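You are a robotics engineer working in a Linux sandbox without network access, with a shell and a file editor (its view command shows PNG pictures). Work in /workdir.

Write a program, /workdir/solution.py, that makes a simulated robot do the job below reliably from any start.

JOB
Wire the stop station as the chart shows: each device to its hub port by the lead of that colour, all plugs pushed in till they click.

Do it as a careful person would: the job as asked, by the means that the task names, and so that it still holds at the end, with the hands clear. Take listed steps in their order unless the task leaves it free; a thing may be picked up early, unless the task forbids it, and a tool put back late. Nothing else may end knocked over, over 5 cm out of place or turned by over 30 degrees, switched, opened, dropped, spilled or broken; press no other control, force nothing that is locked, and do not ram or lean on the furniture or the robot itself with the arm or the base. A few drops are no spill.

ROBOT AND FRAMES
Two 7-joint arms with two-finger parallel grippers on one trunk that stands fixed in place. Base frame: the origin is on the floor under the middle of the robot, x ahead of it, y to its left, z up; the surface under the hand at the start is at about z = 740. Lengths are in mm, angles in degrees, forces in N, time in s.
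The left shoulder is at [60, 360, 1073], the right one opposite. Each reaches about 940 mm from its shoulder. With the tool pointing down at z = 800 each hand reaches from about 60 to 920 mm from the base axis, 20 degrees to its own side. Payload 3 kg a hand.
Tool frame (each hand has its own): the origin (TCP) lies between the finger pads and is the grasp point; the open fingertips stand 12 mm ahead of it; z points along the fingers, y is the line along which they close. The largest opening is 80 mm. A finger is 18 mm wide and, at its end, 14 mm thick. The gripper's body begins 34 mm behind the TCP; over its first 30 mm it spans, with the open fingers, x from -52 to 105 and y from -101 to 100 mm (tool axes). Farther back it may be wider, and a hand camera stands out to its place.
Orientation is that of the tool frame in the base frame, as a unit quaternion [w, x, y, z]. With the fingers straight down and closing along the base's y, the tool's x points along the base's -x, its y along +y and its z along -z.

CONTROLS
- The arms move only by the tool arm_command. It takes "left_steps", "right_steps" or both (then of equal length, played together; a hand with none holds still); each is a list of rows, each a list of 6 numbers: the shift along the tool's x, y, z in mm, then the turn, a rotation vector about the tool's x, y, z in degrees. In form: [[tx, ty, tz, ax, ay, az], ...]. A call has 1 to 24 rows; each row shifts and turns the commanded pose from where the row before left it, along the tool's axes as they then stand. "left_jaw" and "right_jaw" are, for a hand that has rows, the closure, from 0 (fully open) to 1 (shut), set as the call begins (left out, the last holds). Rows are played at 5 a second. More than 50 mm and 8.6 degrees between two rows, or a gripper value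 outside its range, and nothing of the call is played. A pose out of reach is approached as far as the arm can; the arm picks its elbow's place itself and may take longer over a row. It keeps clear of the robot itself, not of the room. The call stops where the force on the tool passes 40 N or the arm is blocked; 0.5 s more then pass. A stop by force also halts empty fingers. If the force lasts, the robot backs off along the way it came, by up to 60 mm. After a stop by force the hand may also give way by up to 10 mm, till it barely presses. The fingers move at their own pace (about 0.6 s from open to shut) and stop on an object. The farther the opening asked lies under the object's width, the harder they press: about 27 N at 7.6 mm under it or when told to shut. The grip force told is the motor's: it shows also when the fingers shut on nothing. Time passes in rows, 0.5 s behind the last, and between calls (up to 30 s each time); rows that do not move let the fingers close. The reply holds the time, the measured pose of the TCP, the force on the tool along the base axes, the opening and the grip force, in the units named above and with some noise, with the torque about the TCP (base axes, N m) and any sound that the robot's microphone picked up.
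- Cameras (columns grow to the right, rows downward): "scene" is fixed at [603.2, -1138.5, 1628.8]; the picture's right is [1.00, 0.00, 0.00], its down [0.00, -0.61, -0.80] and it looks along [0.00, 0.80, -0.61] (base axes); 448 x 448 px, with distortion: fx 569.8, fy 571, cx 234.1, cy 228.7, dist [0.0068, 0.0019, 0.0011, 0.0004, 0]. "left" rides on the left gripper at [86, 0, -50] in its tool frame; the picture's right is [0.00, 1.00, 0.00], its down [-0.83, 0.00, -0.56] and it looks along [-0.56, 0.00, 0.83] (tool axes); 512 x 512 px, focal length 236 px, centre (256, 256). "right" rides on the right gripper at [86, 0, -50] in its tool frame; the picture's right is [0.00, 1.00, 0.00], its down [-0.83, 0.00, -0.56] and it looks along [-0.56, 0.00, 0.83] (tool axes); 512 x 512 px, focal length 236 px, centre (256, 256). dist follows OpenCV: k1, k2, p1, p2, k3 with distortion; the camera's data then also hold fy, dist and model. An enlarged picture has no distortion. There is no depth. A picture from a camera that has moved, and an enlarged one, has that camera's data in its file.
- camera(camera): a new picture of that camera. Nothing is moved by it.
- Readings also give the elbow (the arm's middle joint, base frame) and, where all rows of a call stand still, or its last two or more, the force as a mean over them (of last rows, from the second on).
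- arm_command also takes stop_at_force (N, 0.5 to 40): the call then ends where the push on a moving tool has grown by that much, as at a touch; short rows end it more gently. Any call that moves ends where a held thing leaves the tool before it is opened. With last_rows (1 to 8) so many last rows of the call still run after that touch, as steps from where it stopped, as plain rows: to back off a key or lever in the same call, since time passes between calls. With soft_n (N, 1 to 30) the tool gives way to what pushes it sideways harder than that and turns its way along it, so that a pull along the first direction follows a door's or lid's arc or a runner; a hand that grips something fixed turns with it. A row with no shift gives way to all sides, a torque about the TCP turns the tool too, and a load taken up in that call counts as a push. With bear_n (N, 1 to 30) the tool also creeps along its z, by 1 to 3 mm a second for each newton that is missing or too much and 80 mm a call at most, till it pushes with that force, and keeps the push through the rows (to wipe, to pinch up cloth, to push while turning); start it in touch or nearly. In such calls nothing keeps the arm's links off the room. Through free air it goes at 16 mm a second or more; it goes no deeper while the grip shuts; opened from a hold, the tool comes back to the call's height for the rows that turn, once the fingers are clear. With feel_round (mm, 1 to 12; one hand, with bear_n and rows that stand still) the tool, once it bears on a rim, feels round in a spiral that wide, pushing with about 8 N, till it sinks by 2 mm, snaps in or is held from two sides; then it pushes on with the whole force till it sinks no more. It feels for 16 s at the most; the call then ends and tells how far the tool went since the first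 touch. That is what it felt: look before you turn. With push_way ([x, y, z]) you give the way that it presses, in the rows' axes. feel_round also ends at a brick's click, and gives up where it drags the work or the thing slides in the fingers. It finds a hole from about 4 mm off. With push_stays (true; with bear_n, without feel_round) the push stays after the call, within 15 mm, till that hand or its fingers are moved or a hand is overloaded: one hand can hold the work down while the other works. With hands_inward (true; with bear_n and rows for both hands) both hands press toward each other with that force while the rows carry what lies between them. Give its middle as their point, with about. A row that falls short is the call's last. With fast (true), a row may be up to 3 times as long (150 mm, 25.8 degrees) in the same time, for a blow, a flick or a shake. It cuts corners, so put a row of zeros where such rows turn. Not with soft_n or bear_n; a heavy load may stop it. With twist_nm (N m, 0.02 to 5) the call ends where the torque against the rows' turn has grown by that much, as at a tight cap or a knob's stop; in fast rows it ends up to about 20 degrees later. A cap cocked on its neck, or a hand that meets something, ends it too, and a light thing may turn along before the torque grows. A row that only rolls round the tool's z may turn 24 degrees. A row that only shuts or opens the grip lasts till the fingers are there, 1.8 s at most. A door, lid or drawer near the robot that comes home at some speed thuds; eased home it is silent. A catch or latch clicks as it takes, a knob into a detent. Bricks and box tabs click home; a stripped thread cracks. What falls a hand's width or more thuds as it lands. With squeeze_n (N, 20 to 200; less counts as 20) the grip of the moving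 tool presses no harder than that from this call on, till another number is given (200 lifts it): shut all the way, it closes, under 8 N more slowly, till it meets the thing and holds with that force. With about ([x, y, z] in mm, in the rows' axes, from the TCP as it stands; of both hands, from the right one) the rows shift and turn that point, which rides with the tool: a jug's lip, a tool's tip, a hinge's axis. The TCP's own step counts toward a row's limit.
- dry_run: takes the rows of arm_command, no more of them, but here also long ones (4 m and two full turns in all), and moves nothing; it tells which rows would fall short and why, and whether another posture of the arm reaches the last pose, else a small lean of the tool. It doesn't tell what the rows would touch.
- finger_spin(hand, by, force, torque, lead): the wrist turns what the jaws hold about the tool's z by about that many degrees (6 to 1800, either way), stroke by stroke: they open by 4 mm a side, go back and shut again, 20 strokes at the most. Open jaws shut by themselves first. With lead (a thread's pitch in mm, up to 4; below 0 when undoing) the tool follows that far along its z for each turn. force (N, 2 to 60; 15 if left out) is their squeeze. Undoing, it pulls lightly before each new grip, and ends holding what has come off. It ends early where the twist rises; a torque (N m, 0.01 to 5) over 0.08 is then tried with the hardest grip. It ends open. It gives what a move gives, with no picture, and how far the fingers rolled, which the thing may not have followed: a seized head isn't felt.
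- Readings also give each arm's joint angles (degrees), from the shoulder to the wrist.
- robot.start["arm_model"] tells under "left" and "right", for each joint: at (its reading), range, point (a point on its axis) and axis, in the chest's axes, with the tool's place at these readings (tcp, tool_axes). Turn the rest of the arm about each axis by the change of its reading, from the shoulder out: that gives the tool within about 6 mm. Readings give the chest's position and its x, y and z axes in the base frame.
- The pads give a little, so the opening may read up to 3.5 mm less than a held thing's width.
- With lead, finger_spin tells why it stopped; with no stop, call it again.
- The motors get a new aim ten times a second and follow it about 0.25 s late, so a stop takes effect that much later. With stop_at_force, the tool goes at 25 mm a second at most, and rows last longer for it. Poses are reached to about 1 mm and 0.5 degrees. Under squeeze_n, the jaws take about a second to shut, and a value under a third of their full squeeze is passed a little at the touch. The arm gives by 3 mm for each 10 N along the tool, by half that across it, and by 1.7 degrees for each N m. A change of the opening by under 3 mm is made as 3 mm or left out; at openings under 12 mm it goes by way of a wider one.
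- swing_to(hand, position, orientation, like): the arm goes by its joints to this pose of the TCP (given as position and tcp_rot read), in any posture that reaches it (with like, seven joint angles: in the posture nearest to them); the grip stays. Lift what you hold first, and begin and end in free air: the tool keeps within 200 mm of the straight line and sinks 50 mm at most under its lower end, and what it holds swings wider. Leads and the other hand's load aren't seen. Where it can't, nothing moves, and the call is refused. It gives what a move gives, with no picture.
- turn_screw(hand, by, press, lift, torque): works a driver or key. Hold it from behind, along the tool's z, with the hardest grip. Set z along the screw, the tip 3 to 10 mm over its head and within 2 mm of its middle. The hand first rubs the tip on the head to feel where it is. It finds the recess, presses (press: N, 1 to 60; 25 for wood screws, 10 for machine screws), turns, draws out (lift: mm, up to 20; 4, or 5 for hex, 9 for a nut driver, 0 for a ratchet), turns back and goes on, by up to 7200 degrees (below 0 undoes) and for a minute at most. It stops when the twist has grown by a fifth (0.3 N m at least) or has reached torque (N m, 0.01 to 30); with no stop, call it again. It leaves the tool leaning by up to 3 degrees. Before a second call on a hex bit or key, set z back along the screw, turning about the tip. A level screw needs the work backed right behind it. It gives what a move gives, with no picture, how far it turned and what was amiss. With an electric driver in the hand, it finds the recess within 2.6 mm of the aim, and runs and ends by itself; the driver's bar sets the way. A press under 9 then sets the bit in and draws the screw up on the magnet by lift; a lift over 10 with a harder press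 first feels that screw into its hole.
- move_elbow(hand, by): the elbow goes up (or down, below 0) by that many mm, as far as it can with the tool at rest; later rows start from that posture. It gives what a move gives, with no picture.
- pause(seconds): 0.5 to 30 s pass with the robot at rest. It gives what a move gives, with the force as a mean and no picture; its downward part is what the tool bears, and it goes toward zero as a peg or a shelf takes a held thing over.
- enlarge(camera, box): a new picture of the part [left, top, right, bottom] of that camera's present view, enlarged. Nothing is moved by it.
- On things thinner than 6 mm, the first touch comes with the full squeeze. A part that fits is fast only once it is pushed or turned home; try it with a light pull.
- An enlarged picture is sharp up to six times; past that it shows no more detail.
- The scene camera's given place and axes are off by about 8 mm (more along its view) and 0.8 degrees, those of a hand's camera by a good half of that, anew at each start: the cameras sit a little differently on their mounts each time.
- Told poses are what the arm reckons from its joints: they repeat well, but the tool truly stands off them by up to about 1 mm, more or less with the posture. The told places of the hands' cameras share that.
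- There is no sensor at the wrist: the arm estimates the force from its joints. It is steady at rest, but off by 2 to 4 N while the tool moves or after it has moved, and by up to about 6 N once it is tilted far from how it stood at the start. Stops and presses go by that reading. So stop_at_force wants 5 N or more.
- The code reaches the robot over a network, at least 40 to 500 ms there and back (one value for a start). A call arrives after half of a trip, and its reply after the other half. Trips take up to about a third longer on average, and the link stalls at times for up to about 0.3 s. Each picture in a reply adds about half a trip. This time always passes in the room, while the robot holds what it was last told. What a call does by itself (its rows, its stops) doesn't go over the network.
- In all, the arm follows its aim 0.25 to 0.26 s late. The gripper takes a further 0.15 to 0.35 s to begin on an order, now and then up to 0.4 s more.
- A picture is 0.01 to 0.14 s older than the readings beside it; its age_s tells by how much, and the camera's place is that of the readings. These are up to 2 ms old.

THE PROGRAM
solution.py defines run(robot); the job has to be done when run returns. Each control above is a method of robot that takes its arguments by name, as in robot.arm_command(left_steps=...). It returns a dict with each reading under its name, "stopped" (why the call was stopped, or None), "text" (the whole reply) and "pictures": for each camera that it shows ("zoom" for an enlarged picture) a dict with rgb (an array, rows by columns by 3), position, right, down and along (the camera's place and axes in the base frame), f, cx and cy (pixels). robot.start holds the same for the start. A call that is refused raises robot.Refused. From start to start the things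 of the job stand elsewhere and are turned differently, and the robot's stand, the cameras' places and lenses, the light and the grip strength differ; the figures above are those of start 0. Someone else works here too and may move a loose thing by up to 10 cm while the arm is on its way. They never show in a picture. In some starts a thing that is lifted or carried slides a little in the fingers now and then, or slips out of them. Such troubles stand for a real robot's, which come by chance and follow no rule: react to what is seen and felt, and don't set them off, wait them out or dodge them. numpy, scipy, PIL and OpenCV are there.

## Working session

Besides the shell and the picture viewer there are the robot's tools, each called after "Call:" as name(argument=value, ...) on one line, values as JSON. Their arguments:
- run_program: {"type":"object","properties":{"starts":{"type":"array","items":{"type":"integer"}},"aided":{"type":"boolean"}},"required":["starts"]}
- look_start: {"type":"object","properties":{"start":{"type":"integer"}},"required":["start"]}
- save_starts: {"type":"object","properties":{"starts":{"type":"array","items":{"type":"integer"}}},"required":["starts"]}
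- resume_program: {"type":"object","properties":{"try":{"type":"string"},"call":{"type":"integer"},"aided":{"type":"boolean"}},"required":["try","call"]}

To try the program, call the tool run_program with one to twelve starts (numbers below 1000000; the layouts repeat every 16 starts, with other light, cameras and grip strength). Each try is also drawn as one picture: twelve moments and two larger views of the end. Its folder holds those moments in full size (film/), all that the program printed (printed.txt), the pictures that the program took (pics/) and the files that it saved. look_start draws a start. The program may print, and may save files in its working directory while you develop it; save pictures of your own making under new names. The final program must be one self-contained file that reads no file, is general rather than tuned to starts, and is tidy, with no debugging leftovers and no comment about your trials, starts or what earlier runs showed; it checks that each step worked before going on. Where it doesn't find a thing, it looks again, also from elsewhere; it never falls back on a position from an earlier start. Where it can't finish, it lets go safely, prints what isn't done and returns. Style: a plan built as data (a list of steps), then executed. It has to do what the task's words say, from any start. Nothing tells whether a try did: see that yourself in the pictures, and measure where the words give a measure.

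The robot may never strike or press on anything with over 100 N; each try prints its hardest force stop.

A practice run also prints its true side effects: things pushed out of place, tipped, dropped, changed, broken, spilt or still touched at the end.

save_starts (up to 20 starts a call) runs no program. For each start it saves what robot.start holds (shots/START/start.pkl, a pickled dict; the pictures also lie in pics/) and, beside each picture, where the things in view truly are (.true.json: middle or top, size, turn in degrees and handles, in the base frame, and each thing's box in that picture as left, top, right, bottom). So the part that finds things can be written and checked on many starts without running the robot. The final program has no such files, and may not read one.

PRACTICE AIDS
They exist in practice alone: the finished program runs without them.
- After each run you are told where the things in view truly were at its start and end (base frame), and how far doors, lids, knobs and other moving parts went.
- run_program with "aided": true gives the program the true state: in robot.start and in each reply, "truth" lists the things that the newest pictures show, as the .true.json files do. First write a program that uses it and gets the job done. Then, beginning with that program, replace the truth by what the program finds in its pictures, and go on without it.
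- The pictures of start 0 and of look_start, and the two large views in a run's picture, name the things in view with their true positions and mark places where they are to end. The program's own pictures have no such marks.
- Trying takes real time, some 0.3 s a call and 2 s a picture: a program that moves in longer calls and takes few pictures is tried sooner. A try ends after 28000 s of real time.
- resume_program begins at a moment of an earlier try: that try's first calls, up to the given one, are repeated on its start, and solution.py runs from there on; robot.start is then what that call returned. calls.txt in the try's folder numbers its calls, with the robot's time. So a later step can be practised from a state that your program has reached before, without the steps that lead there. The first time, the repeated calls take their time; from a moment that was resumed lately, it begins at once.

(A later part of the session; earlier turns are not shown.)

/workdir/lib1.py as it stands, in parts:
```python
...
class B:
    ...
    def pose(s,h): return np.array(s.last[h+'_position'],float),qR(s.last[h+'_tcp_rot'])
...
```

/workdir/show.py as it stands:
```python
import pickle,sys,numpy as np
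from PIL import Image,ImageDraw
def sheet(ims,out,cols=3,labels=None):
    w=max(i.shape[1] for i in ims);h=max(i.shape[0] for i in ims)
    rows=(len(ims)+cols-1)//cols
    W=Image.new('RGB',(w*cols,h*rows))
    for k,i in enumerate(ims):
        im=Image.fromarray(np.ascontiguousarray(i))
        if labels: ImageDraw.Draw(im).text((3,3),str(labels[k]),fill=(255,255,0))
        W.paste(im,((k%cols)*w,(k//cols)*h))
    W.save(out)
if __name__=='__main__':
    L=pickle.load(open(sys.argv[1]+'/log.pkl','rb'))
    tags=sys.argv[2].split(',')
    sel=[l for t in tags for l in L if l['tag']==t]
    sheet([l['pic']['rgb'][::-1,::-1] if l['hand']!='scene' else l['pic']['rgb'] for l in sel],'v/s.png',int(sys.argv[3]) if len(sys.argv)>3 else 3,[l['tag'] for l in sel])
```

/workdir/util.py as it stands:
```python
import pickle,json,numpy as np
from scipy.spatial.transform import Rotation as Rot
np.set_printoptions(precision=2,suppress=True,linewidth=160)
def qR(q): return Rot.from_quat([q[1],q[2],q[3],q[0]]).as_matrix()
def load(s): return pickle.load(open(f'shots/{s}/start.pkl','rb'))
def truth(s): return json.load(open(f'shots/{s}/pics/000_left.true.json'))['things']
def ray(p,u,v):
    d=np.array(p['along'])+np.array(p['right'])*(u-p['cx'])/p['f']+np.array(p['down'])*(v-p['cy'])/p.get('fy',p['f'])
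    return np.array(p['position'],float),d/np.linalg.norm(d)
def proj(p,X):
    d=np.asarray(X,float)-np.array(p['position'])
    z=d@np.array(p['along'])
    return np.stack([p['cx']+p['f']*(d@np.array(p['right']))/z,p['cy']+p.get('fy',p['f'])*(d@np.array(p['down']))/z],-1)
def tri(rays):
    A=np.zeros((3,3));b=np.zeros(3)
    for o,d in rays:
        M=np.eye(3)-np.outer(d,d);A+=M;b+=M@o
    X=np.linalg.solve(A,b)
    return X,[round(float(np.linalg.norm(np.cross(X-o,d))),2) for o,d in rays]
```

View /workdir/v/s.png

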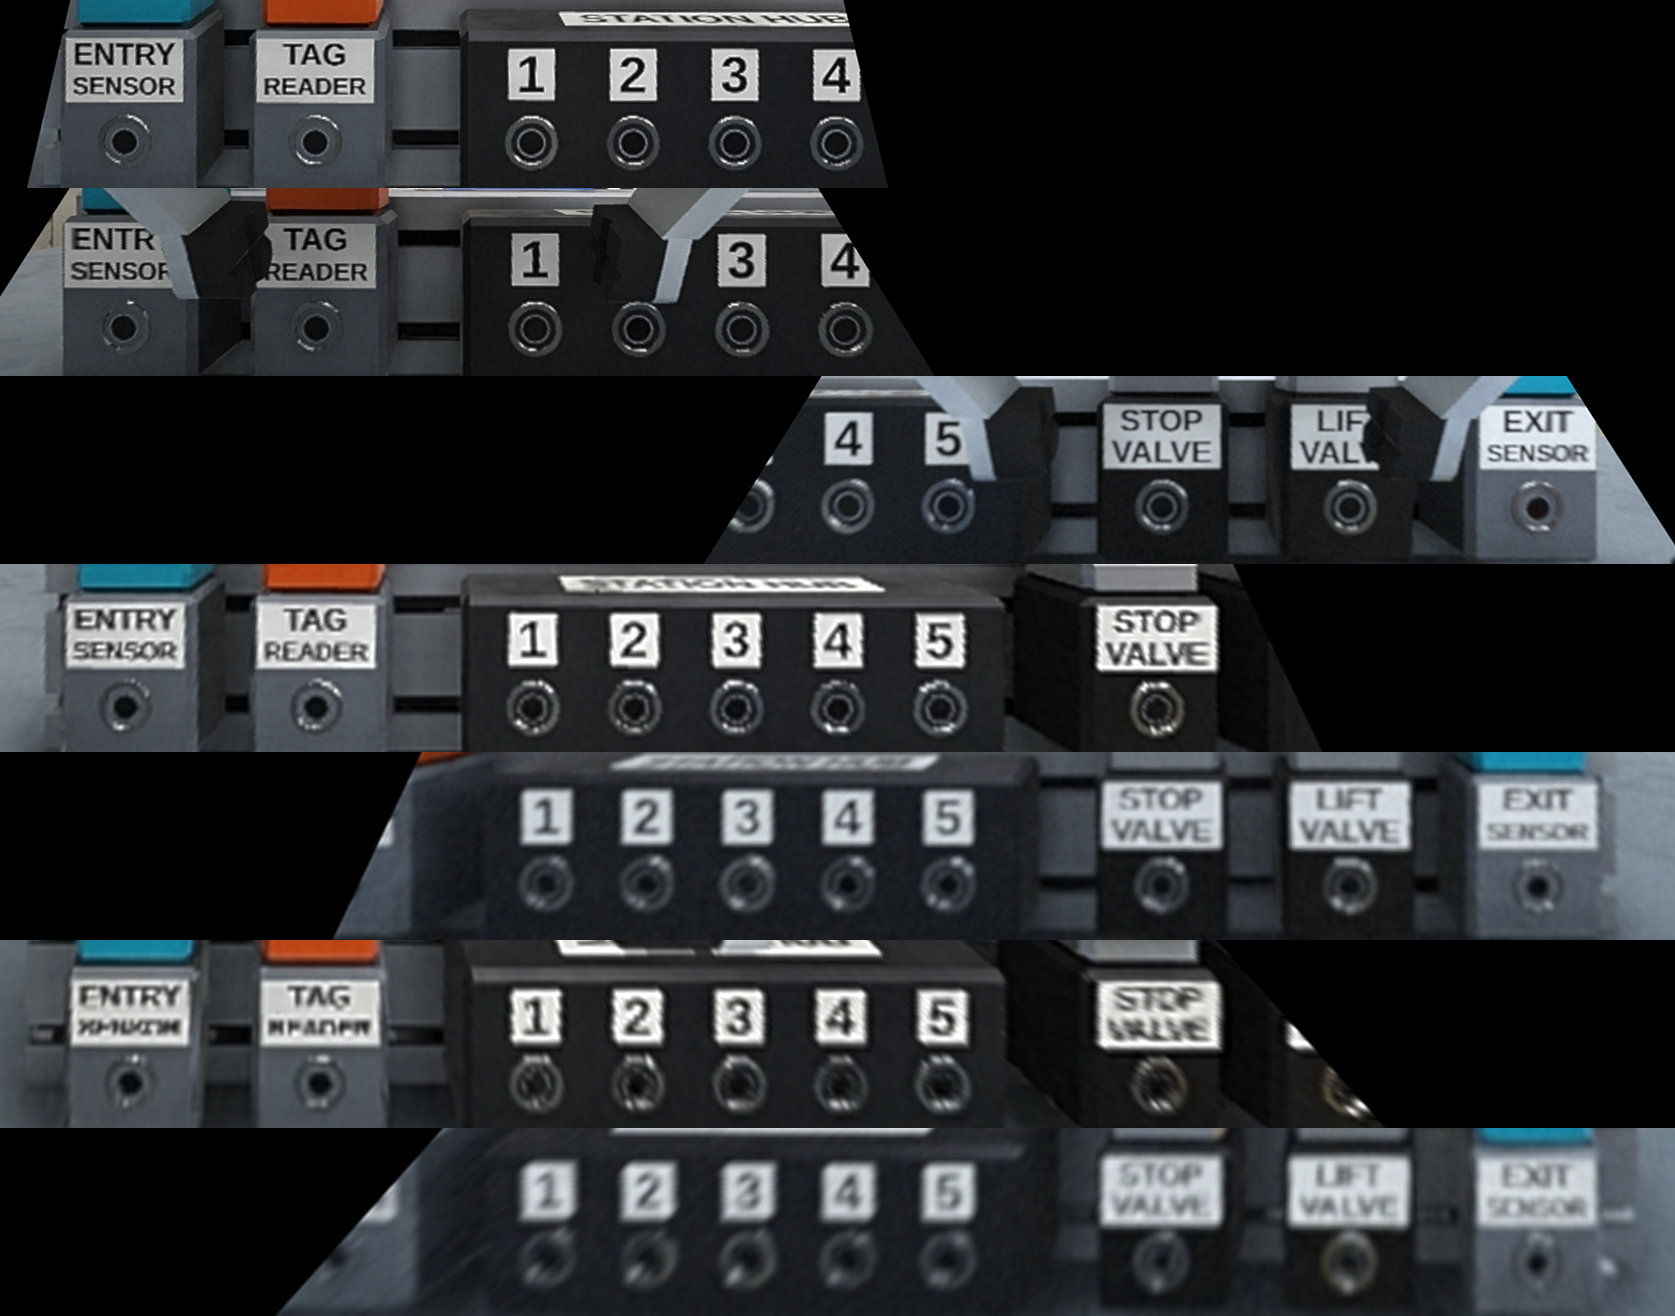

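```bash
mkdir -p /workdir/src; cd /workdir; cat > src/p0_head.py <<'E'
"""Wires the stop station as its chart shows.

The hand cameras find the sockets by their labels and read the chart. Each lead
is drawn by its cord to a free spot, taken by one plug in each hand and pushed
home at both ends.
"""
from dataclasses import dataclass, field
from itertools import permutations

import cv2
import numpy as np
from scipy import ndimage, optimize
from scipy.spatial import cKDTree
from scipy.spatial.transform import Rotation

HANDS = ("left", "right")
SIDE = {"left": 1, "right": -1}
OTHER = {"left": "right", "right": "left"}
COLOURS = ("red", "green", "blue", "yellow", "white")

# The bench and the parts, in mm.
TABLE = 740.0
LABEL_HEIGHT = 72.0             # middle of the labels above the table
LABEL_TO_SOCKET = 27.0
SOCKET_OFFSETS = np.array([240.0, 165, 80, 40, 0, -40, -80, -165, -240, -315])
IS_PORT = np.abs(SOCKET_OFFSETS) < 100
LABEL_SIZES = np.where(IS_PORT[:, None], [18.0, 20.0], [46.0, 25.0])


class Trouble(Exception):
    """A step did not work out."""


def heading(yaw):
    return np.array([np.cos(np.radians(yaw)), np.sin(np.radians(yaw))])


def bearing(vector):
    return np.degrees(np.arctan2(vector[..., 1], vector[..., 0]))


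def wrap(angle, period=360.0):
    return (angle + period / 2) % period - period / 2


def at_height(xy, z):
    xy = np.asarray(xy, float)
    return np.concatenate([xy, np.full(xy.shape[:-1] + (1,), float(z))], -1)


# ---------------------------------------------------------------- pictures

class View:
    """A picture with its camera; `mount` corrects the camera's told pose."""

    def __init__(self, picture, hand, mount):
        self.rgb = np.asarray(picture["rgb"], np.float32)
        self.hand = hand
        self.focal = float(picture["f"])
        self.centre = np.array([picture["cx"], picture["cy"]], float) - 0.5
        self.told_place = np.array(picture["position"], float)
        self.told_axes = np.array([picture[k] for k in ("right", "down", "along")], float)
        self.correct(mount)

    def correct(self, mount):
        self.place = self.told_place + mount[:3] @ self.told_axes
        self.axes = Rotation.from_rotvec(mount[3:], degrees=True).as_matrix() @ self.told_axes

    def project(self, points):
        local = (np.asarray(points, float) - self.place) @ self.axes.T
        return self.centre + self.focal * local[..., :2] / np.maximum(local[..., 2:], 1e-3)

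    def rays(self, pixels):
        return at_height((np.asarray(pixels, float) - self.centre) / self.focal, 1.0) @ self.axes

    def sample(self, points, image=None):
        """The picture at a grid of points in space, and where it shows them."""
        pixels = self.project(points).astype(np.float32)
        shown = ((pixels > 1) & (pixels < len(self.rgb) - 2)).all(-1)
        image = self.rgb if image is None else image
        return cv2.remap(image, pixels, None, cv2.INTER_LINEAR), shown


def upright_grid(x, ys, zs):
    z, y = np.meshgrid(zs, ys, indexing="ij")
    return np.stack([np.full_like(y, x), y, z], -1)
E
cat > src/p1_rail.py <<'E'


# ---------------------------------------------------------------- the rail

def find_rail(views):
    """Middles of the ten labels, roughly: the best match of their pattern."""
    step = 2.0
    ys = np.arange(900, -900, -step)
    zs = np.arange(18, -19, -step)
    offsets = np.arange(280, -360, -step)
    pattern = np.zeros((len(zs), len(offsets)), np.float32)
    for offset, (width, height) in zip(SOCKET_OFFSETS, LABEL_SIZES):
        pattern[np.ix_(np.abs(zs) < height / 2, np.abs(offsets - offset) < width / 2)] = 1
    pattern = cv2.GaussianBlur(pattern, (0, 0), 1.5)
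    pattern -= pattern.mean()
    best = (0.0, None)
    for x in np.arange(600, 950, 4.0):
        grid = upright_grid(x, ys, zs + TABLE + LABEL_HEIGHT)
        match = 0
        for view in views:
            strip, shown = view.sample(grid)
            white = strip.min(-1)
            if shown.mean() > 0.1:
                white = np.where(shown, white - white[shown].mean(), 0).astype(np.float32)
                match = match + cv2.matchTemplate(white, pattern, cv2.TM_CCOEFF_NORMED)[0]
        if np.max(match) > best[0]:
            best = (np.max(match), (x, ys[np.argmax(match)] - offsets[0]))
    if best[0] < 0.3 * len(views):
        raise Trouble("the rail is not seen")
    x, y = best[1]
    return np.array([[x, y + offset, TABLE + LABEL_HEIGHT] for offset in SOCKET_OFFSETS])


def label_pixel(view, middle, size, slack):
    """The pixel at the middle of a white label, if all of it is seen."""
    step = 0.25
    ys = middle[1] - np.arange(-size[0] / 2 - slack - 3, size[0] / 2 + slack + 3, step)
    zs = middle[2] - np.arange(-size[1] / 2 - slack - 3, size[1] / 2 + slack + 3, step)
    patch, shown = view.sample(upright_grid(middle[0], ys, zs))
    if shown.mean() < 0.8:
        return None
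    white = patch.min(-1)
    core = np.ix_(np.abs(zs - middle[2]) < size[1] / 2, np.abs(ys - middle[1]) < size[0] / 2)
    paper, ground = np.percentile(white[core], 88), np.percentile(white, 35)
    _, parts = cv2.connectedComponents((white > 0.58 * paper + 0.42 * ground).astype(np.uint8))
    counts = np.bincount(parts[core].ravel(), minlength=2)[1:]
    if not counts.any():
        return None
    hull = cv2.convexHull(np.argwhere(parts == 1 + counts.argmax())[:, ::-1].astype(np.int32))
    left, top, width, height = cv2.boundingRect(hull)
    moments = cv2.moments(hull)
    whole = (np.abs(np.array([width, height]) * step - size) < 1.5 + 0.04 * size).all()
    if not whole or moments["m00"] < 0.86 * width * height:
        return None
    if not shown[max(top - 4, 0):top + height + 4, max(left - 4, 0):left + width + 4].all():
        return None
    return view.project([middle[0], ys[0] - step * moments["m10"] / moments["m00"],
                         zs[0] - step * moments["m01"] / moments["m00"]])


def calibrate(views, labels):
    """Fits the labels' places and both cameras' mounts to all views at once."""
    def unpack(values):
        x, slope, z = values[12:15]
        ys = values[15:]
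        places = np.stack([x + slope * (ys - ys.mean()) / 300, ys, np.full(len(ys), z)], -1)
        return dict(zip(HANDS, values[:12].reshape(2, 6))), places

    def errors(values, sightings):
        mounts, places = unpack(values)
        out = [values[:12] / np.tile([5, 5, 5, 0.8, 0.8, 0.8], 2), values[13:14] / 2,
               (np.diff(values[15:]) - np.diff(SOCKET_OFFSETS)) / 2]
        for view, indices, pixels in sightings:
            view.correct(mounts[view.hand])
            reach = np.linalg.norm(places[indices] - view.place, axis=1)[:, None]
            blur = view.focal * (0.0012 + 0.15 / reach)
            out.append(((view.project(places[indices]) - pixels) / blur).ravel())
        return np.concatenate(out)

    values = np.concatenate([np.zeros(12), [labels[0, 0], 0, labels[0, 2]], labels[:, 1]])
    for slack in (10, 4):
        sightings = []
        for view in views:
            found = {i: label_pixel(view, labels[i], LABEL_SIZES[i], slack) for i in range(len(labels))}
            indices = [i for i in found if found[i] is not None]
            if indices:
                sightings.append((view, indices, np.array([found[i] for i in indices])))
        for hand in HANDS:
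            if sum(len(s[1]) >= 2 for s in sightings if s[0].hand == hand) < 3:
                raise Trouble("too few labels are seen")
        values = optimize.least_squares(errors, values, args=(sightings,), loss="soft_l1").x
        mounts, labels = unpack(values)
        for view in views:
            view.correct(mounts[view.hand])
    global DBG; DBG=(sightings,errors(values,sightings))
    return mounts, labels
E
cat > t1.py <<'E'
import pickle,time,sys
exec(open('src/p0_head.py').read()+open('src/p1_rail.py').read())
np.set_printoptions(precision=2,suppress=True,linewidth=170)
for s in range(12):
    L={l['tag']:l for l in pickle.load(open(f'runs/011_start{s}/log.pkl','rb'))}
    V={t:View(l['pic'],l['hand'],np.zeros(6)) for t,l in L.items()}
    t=time.time()
    lab=find_rail([V['fl'],V['fr']]); t1=time.time()-t
    m,l2=calibrate(list(V.values()),lab)
    print(s,lab[4],l2[4],'slope %.2f'%(l2[0,0]-l2[-1,0]),l2[:,1]-l2[4,1],'t %.1f %.1f'%(t1,time.time()-t))
    print('   ',m['left'],m['right'],[len(x[1]) for x in DBG[0]],'rms %.2f'%np.sqrt(np.mean(DBG[1][22:]**2)))
E
python3 t1.py
```

```text
0 [748.  34. 812.] [745.06  34.04 812.68] slope -0.65 [ 240.05  165.02   80.08   40.17    0.    -40.02  -80.18 -165.09 -240.22 -315.53] t 0.6 1.7
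    [-3.28  2.35  3.87 -0.13  0.18  0.34] [ 3.67 -2.88  1.85  0.14  0.12 -0.05] [8, 8, 8, 8, 4, 4, 5, 4, 3, 2, 3, 3] rms 0.89
1 [752.  32. 812.] [744.05  35.1  810.76] slope -0.94 [ 240.61  165.28   80.12   40.11    0.    -40.01  -80.15 -165.57 -240.9  -316.73] t 0.6 1.6
    [ 0.45 -3.39 -3.89 -0.39 -0.53 -0.11] [  0.4   -4.76 -12.56  -0.14   0.23  -0.25] [8, 8, 8, 8, 5, 5, 5, 4, 2, 4, 3, 3] rms 0.91
2 [748. 136. 812.] [744.87 133.63 812.99] slope 0.84 [ 240.85  165.11   80.23   40.09    0.    -40.24  -80.35 -165.32 -240.6  -315.87] t 0.5 1.5
    [-3.29  1.51 -1.6  -0.04  0.38 -0.2 ] [ 4.1  -1.21  3.19  0.27  0.14  0.  ] [9, 6, 9, 6, 5, 3, 5, 4, 4, 2, 3, 3] rms 1.17
3 [744. -18. 812.] [743.71 -14.64 810.48] slope -0.36 [ 240.35  164.53   79.86   39.83    0.    -40.01  -79.91 -164.83 -240.12 -315.49] t 0.6 1.6
    [ 4.97  2.69 -5.47 -0.13 -0.16  0.36] [ -0.3   -0.75 -10.    -0.56  -0.02  -0.46] [4, 7, 7, 9, 2, 5, 7, 3, 2, 3, 2, 3] rms 0.78
4 [744.  30. 812.] [744.84  34.84 812.03] slope -0.39 [ 240.88  165.33   79.93   40.04    0.    -40.03  -79.96 -164.25 -239.33 -314.88] t 0.6 1.7
    [ 1.12  2.67  2.16 -0.25 -0.46  0.12] [ 2.47  2.71 -9.05 -0.49  0.16 -0.12] [7, 7, 7, 8, 5, 5, 6, 5, 1, 3, 3, 3] rms 0.73
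5 [744. -16. 812.] [743.26 -15.36 811.68] slope -0.21 [ 239.12  163.69   79.64   39.82    0.    -39.92  -79.9  -164.7  -239.93 -315.19] t 0.6 1.6
    [-0.21  2.58  2.06  0.25  0.33  0.34] [-0.44 -6.63 -3.38  0.09  0.35  0.22] [7, 8, 7, 8, 4, 5, 6, 4, 2, 3, 2, 3] rms 0.84
6 [744.  36. 812.] [745.83  35.21 812.16] slope 4.65 [ 241.07  165.4    80.03   40.16    0.    -40.01  -80.16 -165.35 -240.55 -315.59] t 0.6 1.7
    [-1.47  1.31  5.2  -0.38  0.18  0.15] [ -0.96   1.23 -10.69  -0.01   0.67  -0.35] [8, 7, 8, 8, 5, 5, 5, 5, 2, 3, 3, 3] rms 0.83
7 [748.  38. 812.] [745.13  34.36 811.89] slope 2.25 [ 240.72  165.31   80.08   40.15    0.    -40.07  -80.24 -165.51 -240.66 -315.7 ] t 0.6 1.7
    [-0.28 -3.94  0.9  -0.19  0.17  0.08] [-3.25 -5.11 -1.99  0.21  0.59 -0.27] [8, 8, 7, 8, 5, 4, 5, 4, 2, 2, 2, 3] rms 0.85
8 [748.  32. 812.] [744.35  35.91 811.76] slope -2.03 [ 239.66  164.58   79.74   39.86    0.    -40.02  -80.09 -165.25 -240.56 -315.95] t 0.6 1.8
    [ 1.34 -3.09 -1.54  0.26 -0.24 -0.27] [ 5.11  1.79 -3.65  0.17 -0.08 -0.82] [8, 8, 8, 8, 5, 5, 5, 3, 3, 2, 3, 3] rms 0.83
9 [788.  84. 812.] [793.97  85.17 812.27] slope 0.30 [ 240.05  164.8    79.85   40.11    0.    -40.38  -80.17 -165.09 -240.16 -315.54] t 0.6 1.8
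    [ 2.65  5.17 -4.58 -0.36 -0.43  0.  ] [ 0.79 -0.02 -4.64  0.45  0.42 -0.61] [7, 6, 9, 8, 6, 4, 7, 5, 3, 3, 4, 3] rms 0.93
10 [748. -10. 812.] [744.63 -15.34 811.43] slope 1.07 [ 239.26  164.11   79.53   39.71    0.    -40.4   -80.45 -165.85 -241.39 -316.78] t 0.6 1.6
    [-4.54 -1.67 -7.59 -0.26 -0.    0.24] [ 0.18  4.64  5.15  0.32  0.12 -0.23] [7, 7, 7, 8, 4, 5, 5, 5, 3, 1, 3, 3] rms 0.72
11 [800.  36. 812.] [795.43  35.18 812.23] slope 0.50 [ 240.16  164.94   79.88   40.06    0.    -40.07  -80.06 -165.34 -240.71 -316.04] t 0.6 1.6
    [-1.7  -2.89  4.29 -0.34  0.14 -0.07] [ 3.5  -3.75 -1.04  0.15  0.4  -0.22] [5, 5, 8, 8, 6, 5, 5, 4, 2, 2, 2, 3] rms 0.77
```

```bash
cd /workdir; cat > t2.py <<'E'
import pickle,time,sys
exec(open('src/p0_head.py').read()+open('src/p1_rail.py').read())
np.set_printoptions(precision=2,suppress=True,linewidth=200)
for s in (1,2,6):
    L={l['tag']:l for l in pickle.load(open(f'runs/011_start{s}/log.pkl','rb'))}
    V={t:View(l['pic'],l['hand'],np.zeros(6)) for t,l in L.items()}
    lab=find_rail([V['fl'],V['fr']])
    m,l2=calibrate(list(V.values()),lab)
    print(s)
    for v,i,p in DBG[0]:
        t=[k for k in V if V[k] is v][0]
        r=v.project(l2[i])-p
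        print(t,L[t]['pic']['age_s'],i,r[:,0],r[:,1])
print(repr(L['pl']['pic']['right'].tolist()),L['pl']['pic']['position'].tolist())
E
python3 t2.py
```

```text
1
ol 0.044 [0, 1, 2, 3, 4, 5, 6, 7] [-0.04  0.06 -0.22 -0.23 -0.23 -0.17 -0.22  0.09] [-0.06 -0.29  0.33  0.29  0.04 -0.12 -0.26 -1.07]
or 0.036 [2, 3, 4, 5, 6, 7, 8, 9] [ 0.11  0.07  0.11  0.17  0.11 -0.16  0.02 -0.14] [-0.25 -0.17 -0.1  -0.    0.07 -0.3  -0.02 -0.05]
fl 0.035 [0, 1, 2, 3, 4, 5, 6, 7] [0.03 0.09 0.1  0.06 0.08 0.18 0.06 0.42] [-0.13 -0.45  0.46  0.39  0.22  0.1  -0.01 -1.56]
fr 0.026 [2, 3, 4, 5, 6, 7, 8, 9] [ 0.01  0.06  0.03 -0.07 -0.12 -0.5  -0.34 -0.69] [-0.07  0.13  0.2   0.33  0.41 -0.26 -0.05 -0.05]
cl 0.024 [0, 1, 2, 3, 4] [ 0.04 -0.31 -0.09 -0.16 -0.22] [-0.01 -0.71  0.81  0.58  0.39]
cr 0.049 [5, 6, 7, 8, 9] [-0.01 -0.24 -0.85 -0.76 -1.59] [ 0.73  0.99 -0.42 -0.05  0.23]
pl 0.04 [0, 1, 2, 3, 4] [-0.13  0.07  0.41  0.27  0.19] [-0.38 -0.49  0.33  0.24  0.08]
pr 0.031 [6, 7, 8, 9] [0.35 0.15 0.34 0.39] [ 0.61 -0.05  0.23  0.3 ]
ql 0.037 [2, 4] [-0.06 -0.03] [ 0.73 -0.17]
qr 0.029 [5, 6, 7, 9] [-0.06 -0.06  0.03  0.6 ] [ 0.39  0.58 -0.8  -0.17]
rl 0.029 [1, 2, 3] [-0.27 -0.03 -0.04] [-0.7   0.3  -0.06]
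rr 0.054 [7, 8, 9] [ 0.16  0.18 -0.16] [-1.56 -0.98 -0.75]
2
ol 0.028 [0, 1, 2, 3, 4, 5, 6, 7, 8] [ 0.17 -0.28 -0.01 -0.04 -0.18 -0.29 -0.45  0.02  0.21] [-0.45 -0.61 -0.07 -0.02 -0.04 -0.   -0.02 -0.77 -0.98]
or 0.032 [4, 5, 6, 7, 8, 9] [ 0.05 -0.15 -0.07 -0.39 -0.31 -0.4 ] [-0.27 -0.14  0.13 -0.41  0.05  0.26]
fl 0.036 [0, 1, 2, 3, 4, 5, 6, 7, 8] [ 0.01 -0.37  0.12  0.02  0.17  0.13 -0.    0.45  0.41] [ 0.05 -0.04  0.89  0.51  0.48  0.23  0.34 -0.63 -0.74]
fr 0.04 [4, 5, 6, 7, 8, 9] [ 0.52  0.18  0.1  -0.08 -0.14 -0.15] [ 0.24  0.35  0.52 -0.22  0.07 -0.11]
cl 0.015 [2, 3, 4, 5, 6] [ 0.21  0.12  0.19 -0.19 -0.21] [0.92 0.9  0.65 0.31 0.09]
cr 0.029 [7, 8, 9] [ 0.1  -0.07 -0.26] [-0.66 -0.01  0.04]
pl 0.019 [0, 1, 2, 3, 4] [0.43 0.13 0.39 0.08 0.06] [-0.36 -0.33  0.64  0.66  0.44]
pr 0.033 [6, 7, 8, 9] [0.3  0.25 0.06 0.3 ] [ 0.75 -0.03  0.29  0.6 ]
ql 0.045 [0, 1, 2, 4] [-1.8   3.02 -0.03 -0.45] [-0.69 -1.34  0.31  0.26]
qr 0.015 [5, 7] [0.1  0.17] [ 0.42 -0.91]
rl 0.04 [0, 1, 2] [-0.15 -0.64 -0.17] [-0.64 -0.91  0.59]
rr 0.015 [7, 8, 9] [-0.32 -0.23  0.01] [-1.12 -0.66 -0.29]
6
ol 0.037 [0, 1, 2, 3, 4, 5, 6, 7] [ 0.07  0.01 -0.1  -0.01 -0.1  -0.04 -0.24  0.06] [-0.05 -0.09  0.08 -0.01  0.03 -0.14 -0.21 -1.08]
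or 0.026 [2, 3, 4, 5, 7, 8, 9] [-0.1  -0.    0.08  0.25 -0.03 -0.06  0.03] [ 0.09  0.07  0.11  0.25 -0.16 -0.17 -0.12]
fl 0.028 [0, 1, 2, 3, 4, 5, 6, 7] [ 0.25  0.12  0.1   0.26  0.18  0.12 -0.04 -0.14] [-0.54 -0.74  0.35  0.5   0.3   0.15  0.25 -0.69]
fr 0.037 [2, 3, 4, 5, 6, 7, 8, 9] [-0.37 -0.04 -0.02  0.09  0.18  0.15  0.02  0.04] [-0.5  -0.26 -0.1   0.04  0.14 -0.26 -0.    0.17]
cl 0.046 [0, 1, 2, 3, 4] [0.45 0.32 0.35 0.44 0.43] [-1.17 -1.26  0.75  0.57  0.55]
cr 0.023 [5, 6, 7, 8, 9] [ 0.25  0.28  0.11  0.21 -0.11] [ 0.14  0.51 -0.54  0.11  0.68]
pl 0.048 [0, 1, 2, 3, 4] [-0.21 -0.3  -0.41 -0.4  -0.71] [-0.01 -0.13  0.96  0.79  0.78]
pr 0.027 [5, 6, 7, 8, 9] [-0.12 -0.16 -0.24 -0.25  0.11] [ 0.01  0.3  -0.52 -0.23 -0.22]
ql 0.048 [2, 4] [0.02 0.06] [-0.1  -0.08]
qr 0.024 [5, 7, 9] [-0.32 -0.15 -0.15] [ 0.47 -0.29  0.8 ]
rl 0.042 [0, 1, 2] [-0.55 -0.07  0.95] [-0.73 -0.95  0.48]
rr 0.045 [7, 8, 9] [0.51 0.31 0.15] [-0.49  0.03  0.38]
[0.5012, 0.8653, 0.0014] [571.4, 237.3, 949.8]
```

```bash
cd /workdir; python3 - <<'E'
import re
s=open('src/p1_rail.py').read()
s=s.replace("""        x, slope, z = values[12:15]
        ys = values[15:]
        places = np.stack([x + slope * (ys - ys.mean()) / 300, ys, np.full(len(ys), z)], -1)
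""","""        x, slope, z = values[12:15]
        ys = values[15:]
        places = np.stack([x + slope * (ys - ys.mean()) / 300, ys, z + LABEL_RISE], -1)
""")
s=s.replace("labels[0, 0], 0, labels[0, 2]]","labels[0, 0], 0, labels[0, 2] - LABEL_RISE[0]]")
s=s.replace("zs + TABLE + LABEL_HEIGHT","zs + TABLE + SOCKET_HEIGHT + LABEL_RISE.mean()")
s=s.replace("np.array([[x, y + offset, TABLE + LABEL_HEIGHT] for offset in SOCKET_OFFSETS])","np.stack([np.full(len(LABEL_RISE), x), y + SOCKET_OFFSETS, TABLE + SOCKET_HEIGHT + LABEL_RISE], -1)")
open('src/p1_rail.py','w').write(s)
s=open('src/p0_head.py').read()
s=s.replace("""LABEL_HEIGHT = 72.0             # middle of the labels above the table
LABEL_TO_SOCKET = 27.0
""","SOCKET_HEIGHT = 45.0\n")
s+=""
s=s.replace("LABEL_SIZES =","LABEL_RISE = np.where(IS_PORT, 27.0, 28.0)      # from a socket up to the middle of its label\nLABEL_SIZES =")
open('src/p0_head.py','w').write(s)
E
for d in 27.5 28.0 26.0; do sed -i -E "s/IS_PORT, 27.0, [0-9.]+\)/IS_PORT, 27.0, $d)/" src/p0_head.py; echo $d; python3 t1.py | grep -o "rms.*" | tr '\n' ' '; done
```

```text
27.5
rms 0.67 rms 0.66 rms 0.96 rms 0.47 rms 0.55 rms 0.51 rms 0.69 rms 0.63 rms 0.62 rms 0.70 rms 0.64 rms 0.52 28.0
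rms 0.53 rms 0.47 rms 0.85 rms 0.41 rms 0.44 rms 0.36 rms 0.62 rms 0.45 rms 1.33 rms 0.55 rms 0.62 rms 0.34 26.0
rms 1.42 rms 1.45 rms 1.75 rms 1.25 rms 1.15 rms 1.25 rms 1.30 rms 1.40 rms 1.34 rms 1.50 rms 1.02 rms 1.34 
```

```bash
cd /workdir; for d in 28.3 28.0; do sed -i -E "s/IS_PORT, 27.0, [0-9.]+\)/IS_PORT, 27.0, $d)/" src/p0_head.py; echo $d; python3 t1.py | grep -o "rms.*" | tr '\n' ' '; done; python3 t1.py | cut -c1-150
cat > t3.py <<'E'
import pickle,time,sys
exec(open('src/p0_head.py').read()+open('src/p1_rail.py').read())
from util import truth
from show import sheet
D={}
for s in range(12):
    L={l['tag']:l for l in pickle.load(open(f'runs/011_start{s}/log.pkl','rb'))}
    V={t:View(l['pic'],l['hand'],np.zeros(6)) for t,l in L.items()}
    D[s]=calibrate(list(V.values()),find_rail([V['fl'],V['fr']]))
pickle.dump(D,open('cal.pkl','wb'))
E
python3 t3.py
```

```text
28.3
rms 0.55 rms 0.40 rms 0.87 rms 0.33 rms 0.41 rms 0.32 rms 0.65 rms 0.42 rms 0.37 rms 0.53 rms 0.65 rms 0.29 28.0
rms 0.53 rms 0.47 rms 0.85 rms 0.41 rms 0.44 rms 0.36 rms 0.62 rms 0.45 rms 1.33 rms 0.55 rms 0.62 rms 0.34 0 [748.  34. 812.] [744.72  34.   812.53] slope -0.71 [ 239.6   164.81   79.98   40.11    0.    -40.03  -80.04 -164.81 -239.68 -314.69] t 0.6 1.8
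    [-3.38  2.61  3.91 -0.13  0.16  0.18] [ 3.88 -2.08  2.09  0.09  0.13  0.11] [8, 8, 8, 8, 4, 4, 5, 4, 3, 2, 3, 3] rms 0.53
1 [752.  32. 812.] [743.79  34.92 811.02] slope -1.45 [ 239.98  164.94   79.97   40.04    0.    -40.02  -80.05 -165.26 -240.45 -315.97] t 0.6 1.8
    [ 0.29 -2.8  -3.83 -0.39 -0.51 -0.25] [  0.39  -3.83 -12.48  -0.14   0.25  -0.06] [8, 8, 8, 8, 5, 5, 5, 4, 2, 4, 3, 3] rms 0.47
2 [748. 136. 812.] [744.72 133.99 812.47] slope 0.62 [ 240.62  165.1    80.26   40.12    0.    -40.12  -80.23 -165.33 -240.49 -315.68] t 0.6 1.6
    [-2.76  1.32 -1.53 -0.04  0.38 -0.31] [ 4.39 -1.21  3.43  0.36  0.16  0.18] [9, 6, 9, 6, 5, 3, 5, 4, 4, 2, 3, 3] rms 0.85
3 [744. -18. 812.] [743.61 -14.92 810.74] slope -0.22 [ 240.23  164.6    79.9    39.84    0.    -39.99  -79.86 -164.8  -239.83 -314.85] t 0.6 1.6
    [ 4.91  3.25 -5.84 -0.13 -0.17  0.22] [ -0.73   0.59 -10.19  -0.67  -0.04  -0.33] [4, 7, 7, 8, 2, 5, 7, 3, 2, 3, 3, 3] rms 0.41
4 [744.  30. 812.] [744.44  35.12 812.07] slope -0.69 [ 240.12  164.94   79.88   40.03    0.    -40.01  -79.83 -164.16 -238.95 -314.24] t 0.6 1.6
    [ 1.41  2.88  2.55 -0.22 -0.45 -0.06] [ 2.81  3.74 -9.1  -0.57  0.16  0.04] [7, 7, 7, 8, 5, 5, 6, 5, 1, 3, 3, 3] rms 0.44
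5 [744. -14. 812.] [743.49 -15.57 812.09] slope 0.29 [ 239.06  164.02   79.84   39.94    0.    -39.9   -79.9  -164.76 -239.74 -314.81] t 0.6 1.7
    [0.34 2.78 1.74 0.38 0.36 0.19] [-1.09 -5.12 -3.67 -0.01  0.32  0.37] [7, 8, 7, 8, 4, 5, 6, 4, 1, 3, 2, 3] rms 0.36
6 [744.  36. 812.] [745.6   35.57 812.07] slope 4.22 [ 240.67  165.2    80.01   40.15    0.    -39.95  -80.04 -165.16 -240.28 -315.05] t 0.6 1.7
    [-1.05  1.37  5.25 -0.35  0.19  0.04] [ -0.54   2.11 -10.67  -0.06   0.68  -0.17] [8, 7, 8, 8, 5, 5, 5, 5, 2, 3, 3, 3] rms 0.62
7 [748.  38. 812.] [744.77  34.56 811.78] slope 1.86 [ 240.31  165.1    79.98   40.09    0.    -40.06  -80.09 -165.26 -240.23 -315.  ] t 0.6 1.6
    [-0.08 -3.95  0.97 -0.17  0.18 -0.03] [-2.73 -4.06 -1.94  0.12  0.62 -0.11] [8, 8, 7, 8, 5, 4, 5, 4, 2, 2, 2, 3] rms 0.45
8 [748.  32. 812.] [744.33  35.33 812.11] slope -1.98 [ 239.68  164.78   79.85   39.91    0.    -39.97  -80.   -165.   -240.18 -315.6 ] t 0.6 1.6
    [ 1.35 -2.71 -1.99  0.34 -0.21 -0.45] [ 4.72  3.15 -3.73  0.1  -0.06 -0.64] [8, 8, 8, 8, 5, 5, 6, 4, 3, 2, 3, 3] rms 1.33
9 [788.  84. 812.] [793.84  85.06 812.11] slope 0.32 [ 239.8   164.8    79.89   40.15    0.    -40.28  -80.12 -164.97 -239.9  -315.02] t 0.6 1.7
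    [ 2.9   5.32 -4.63 -0.36 -0.4  -0.12] [ 0.82  0.52 -4.6   0.46  0.45 -0.47] [7, 6, 9, 8, 6, 4, 7, 5, 3, 3, 4, 3] rms 0.55
10 [744. -10. 812.] [744.48 -15.31 811.19] slope 1.20 [ 239.2   164.16   79.56   39.78    0.    -40.3   -80.34 -165.77 -241.1  -316.22] t 0.6 1.7
    [-4.39 -1.87 -7.65 -0.18 -0.04  0.07] [ 0.24  5.86  5.11  0.14  0.12 -0.1 ] [7, 7, 7, 8, 4, 5, 5, 5, 3, 1, 3, 3] rms 0.62
11 [800.  36. 812.] [795.05  35.31 811.91] slope 0.06 [ 239.67  164.67   79.8    39.91    0.    -40.03  -79.94 -165.09 -240.29 -315.37] t 0.7 1.9
    [-1.65 -3.04  4.44 -0.31  0.12 -0.2 ] [ 3.88 -2.92 -0.88  0.07  0.43 -0.07] [5, 5, 8, 8, 6, 5, 5, 4, 2, 2, 2, 3] rms 0.34
```

```bash
cd /workdir; sed -i -E "s/IS_PORT, 27.0, [0-9.]+\)/IS_PORT, 27.0, 28.2)/" src/p0_head.py; sed -i 's/loss="soft_l1"/loss="cauchy"/' src/p1_rail.py; python3 t3.py; cat > t4.py <<'E'
import pickle,time,sys
exec(open('src/p0_head.py').read()+open('src/p1_rail.py').read())
from util import truth
from show import sheet
D=pickle.load(open('cal.pkl','rb'))
ims=[];labs=[]
for s in range(12):
    L={l['tag']:l for l in pickle.load(open(f'runs/011_start{s}/log.pkl','rb'))}
    V={t:View(l['pic'],l['hand'],D[s][0][l['hand']]) for t,l in L.items()}
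    T=[t for t in truth(s) if 'plug' in t['name']]
    for t in T[:10]:
        c=np.array(t['centre'][:2]);yaw=wrap(t['yaw']+90,180)
        v=V['ol' if c[1]>0 else 'or']
        u,w=np.meshgrid(np.arange(45,-60,-.8),np.arange(30,-30,-.8),indexing='ij')
        P=at_height(c+u[...,None]*heading(yaw)+w[...,None]*heading(yaw+90),747.5)
        im,sh=v.sample(P); im=im.astype(np.uint8).copy(); im[56,:6]=255; im[:4,37]=255
        ims.append(im); labs.append(s)
sheet(ims,'v/s.png',20,labs)
E
python3 t4.py
```

```text
(no output)
```

View /workdir/v/s.png

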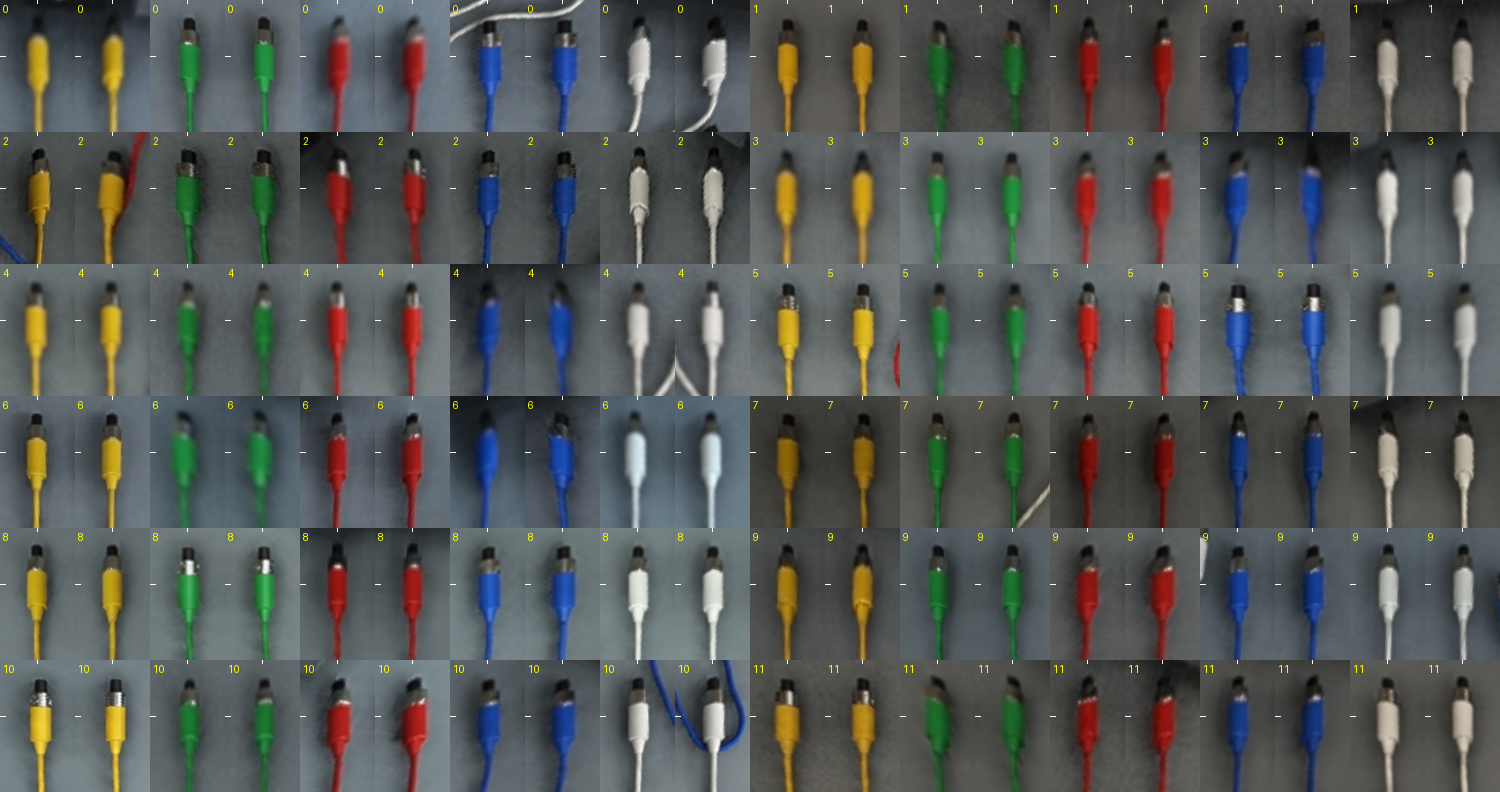

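```bash
cd /workdir; cat > t5.py <<'E'
import pickle,time,sys
exec(open('src/p0_head.py').read()+open('src/p1_rail.py').read())
from util import truth
np.set_printoptions(precision=2,suppress=True,linewidth=200)
D=pickle.load(open('cal.pkl','rb'))
from collections import defaultdict
Q=defaultdict(list)
for s in range(12):
    L={l['tag']:l for l in pickle.load(open(f'runs/011_start{s}/log.pkl','rb'))}
    V={t:View(l['pic'],l['hand'],D[s][0][l['hand']]) for t,l in L.items()}
    T=[t for t in truth(s) if 'plug' in t['name']]
    for t in T[:10]:
        c=np.array(t['centre'][:2]);yaw=wrap(t['yaw']+90,180)
        v=V['ol' if c[1]>0 else 'or']
        u,w=np.meshgrid(np.arange(45,-100,-1),np.arange(30,-31,-1),indexing='ij')
        P=at_height(c+u[...,None]*heading(yaw)+w[...,None]*heading(yaw+90),747.5)
        im,sh=v.sample(P)
        bg=np.median(im[45:].reshape(-1,3),0)
        q=im/bg
        body=q[45:55,28:33].mean((0,1))
        col=t['name'].split()[0]
        f=np.ptp(q[105],axis=-1) if col!='white' else q[105].min(-1)
        Q[col].append(np.r_[body,q[105,20+f[20:41].argmax()],q[19:23,29:32].mean()])
for c in Q:
    a=np.array(Q[c]);print(c);print(np.percentile(a,[0,10,50,90,100],axis=0))
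    for k in (0,3):
        x=a[:,k:k+3]; h=np.degrees(np.arctan2(np.sqrt(3)*(x[:,1]-x[:,2]),2*x[:,0]-x[:,1]-x[:,2]))
        print('hue',np.percentile(h,[0,10,50,90,100]),'sat',np.percentile(np.ptp(x,axis=1)/x.max(1),[0,10,50,90,100]))
E
python3 t5.py
```

```text
yellow
[[1.67 1.29 0.15 1.65 1.26 0.35 0.16]
 [1.82 1.37 0.16 1.75 1.37 0.46 0.18]
 [1.95 1.47 0.19 1.9  1.47 0.6  0.24]
 [2.09 1.59 0.32 2.16 1.67 0.74 0.34]
 [2.21 1.72 0.39 2.21 1.73 0.82 0.41]]
hue [43.06 43.67 44.61 45.88 48.36] sat [0.82 0.84 0.89 0.92 0.92]
hue [38.83 39.28 41.66 43.58 45.85] sat [0.62 0.63 0.67 0.75 0.82]
green
[[0.28 1.08 0.45 0.39 0.95 0.5  0.21]
 [0.29 1.17 0.48 0.46 0.97 0.57 0.22]
 [0.33 1.23 0.52 0.49 1.09 0.6  0.27]
 [0.4  1.34 0.61 0.54 1.2  0.66 0.48]
 [0.57 1.37 0.72 0.61 1.26 0.7  0.55]]
hue [129.65 130.19 131.2  131.76 132.83] sat [0.58 0.69 0.73 0.75 0.76]
hue [127.54 128.48 129.63 130.32 130.87] sat [0.45 0.49 0.55 0.59 0.61]
red
[[1.24 0.19 0.14 1.05 0.29 0.28 0.11]
 [1.4  0.22 0.17 1.16 0.34 0.3  0.2 ]
 [1.57 0.25 0.2  1.3  0.41 0.39 0.28]
 [1.71 0.35 0.3  1.49 0.53 0.5  0.43]
 [1.93 0.41 0.35 1.65 0.56 0.55 0.6 ]]
hue [1.64 1.77 1.93 2.17 2.31] sat [0.82 0.83 0.86 0.89 0.9 ]
hue [-0.62  0.41  1.14  1.9   2.09] sat [0.57 0.58 0.7  0.75 0.79]
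blue
[[0.21 0.56 1.28 0.27 0.46 0.97 0.12]
 [0.22 0.59 1.29 0.32 0.53 1.03 0.14]
 [0.25 0.67 1.44 0.42 0.66 1.19 0.23]
 [0.35 0.85 1.63 0.5  0.73 1.37 0.41]
 [0.59 0.98 1.73 0.53 0.86 1.46 0.51]]
hue [-142.54 -141.6  -139.45 -138.38 -138.19] sat [0.65 0.76 0.82 0.85 0.85]
hue [-140.29 -139.55 -136.93 -134.85 -134.5 ] sat [0.55 0.6  0.67 0.7  0.72]
white
[[1.57 1.46 1.36 1.13 1.11 1.05 0.12]
 [1.74 1.62 1.51 1.81 1.7  1.62 0.18]
 [2.14 1.97 1.83 2.01 1.86 1.79 0.31]
 [2.27 2.14 2.04 2.42 2.27 2.19 0.53]
 [2.36 2.23 2.15 2.68 2.49 2.31 0.65]]
hue [15.41 21.53 25.66 28.65 33.53] sat [0.07 0.1  0.13 0.15 0.2 ]
hue [17.69 18.93 23.77 28.52 45.11] sat [0.05 0.07 0.11 0.14 0.15]
```

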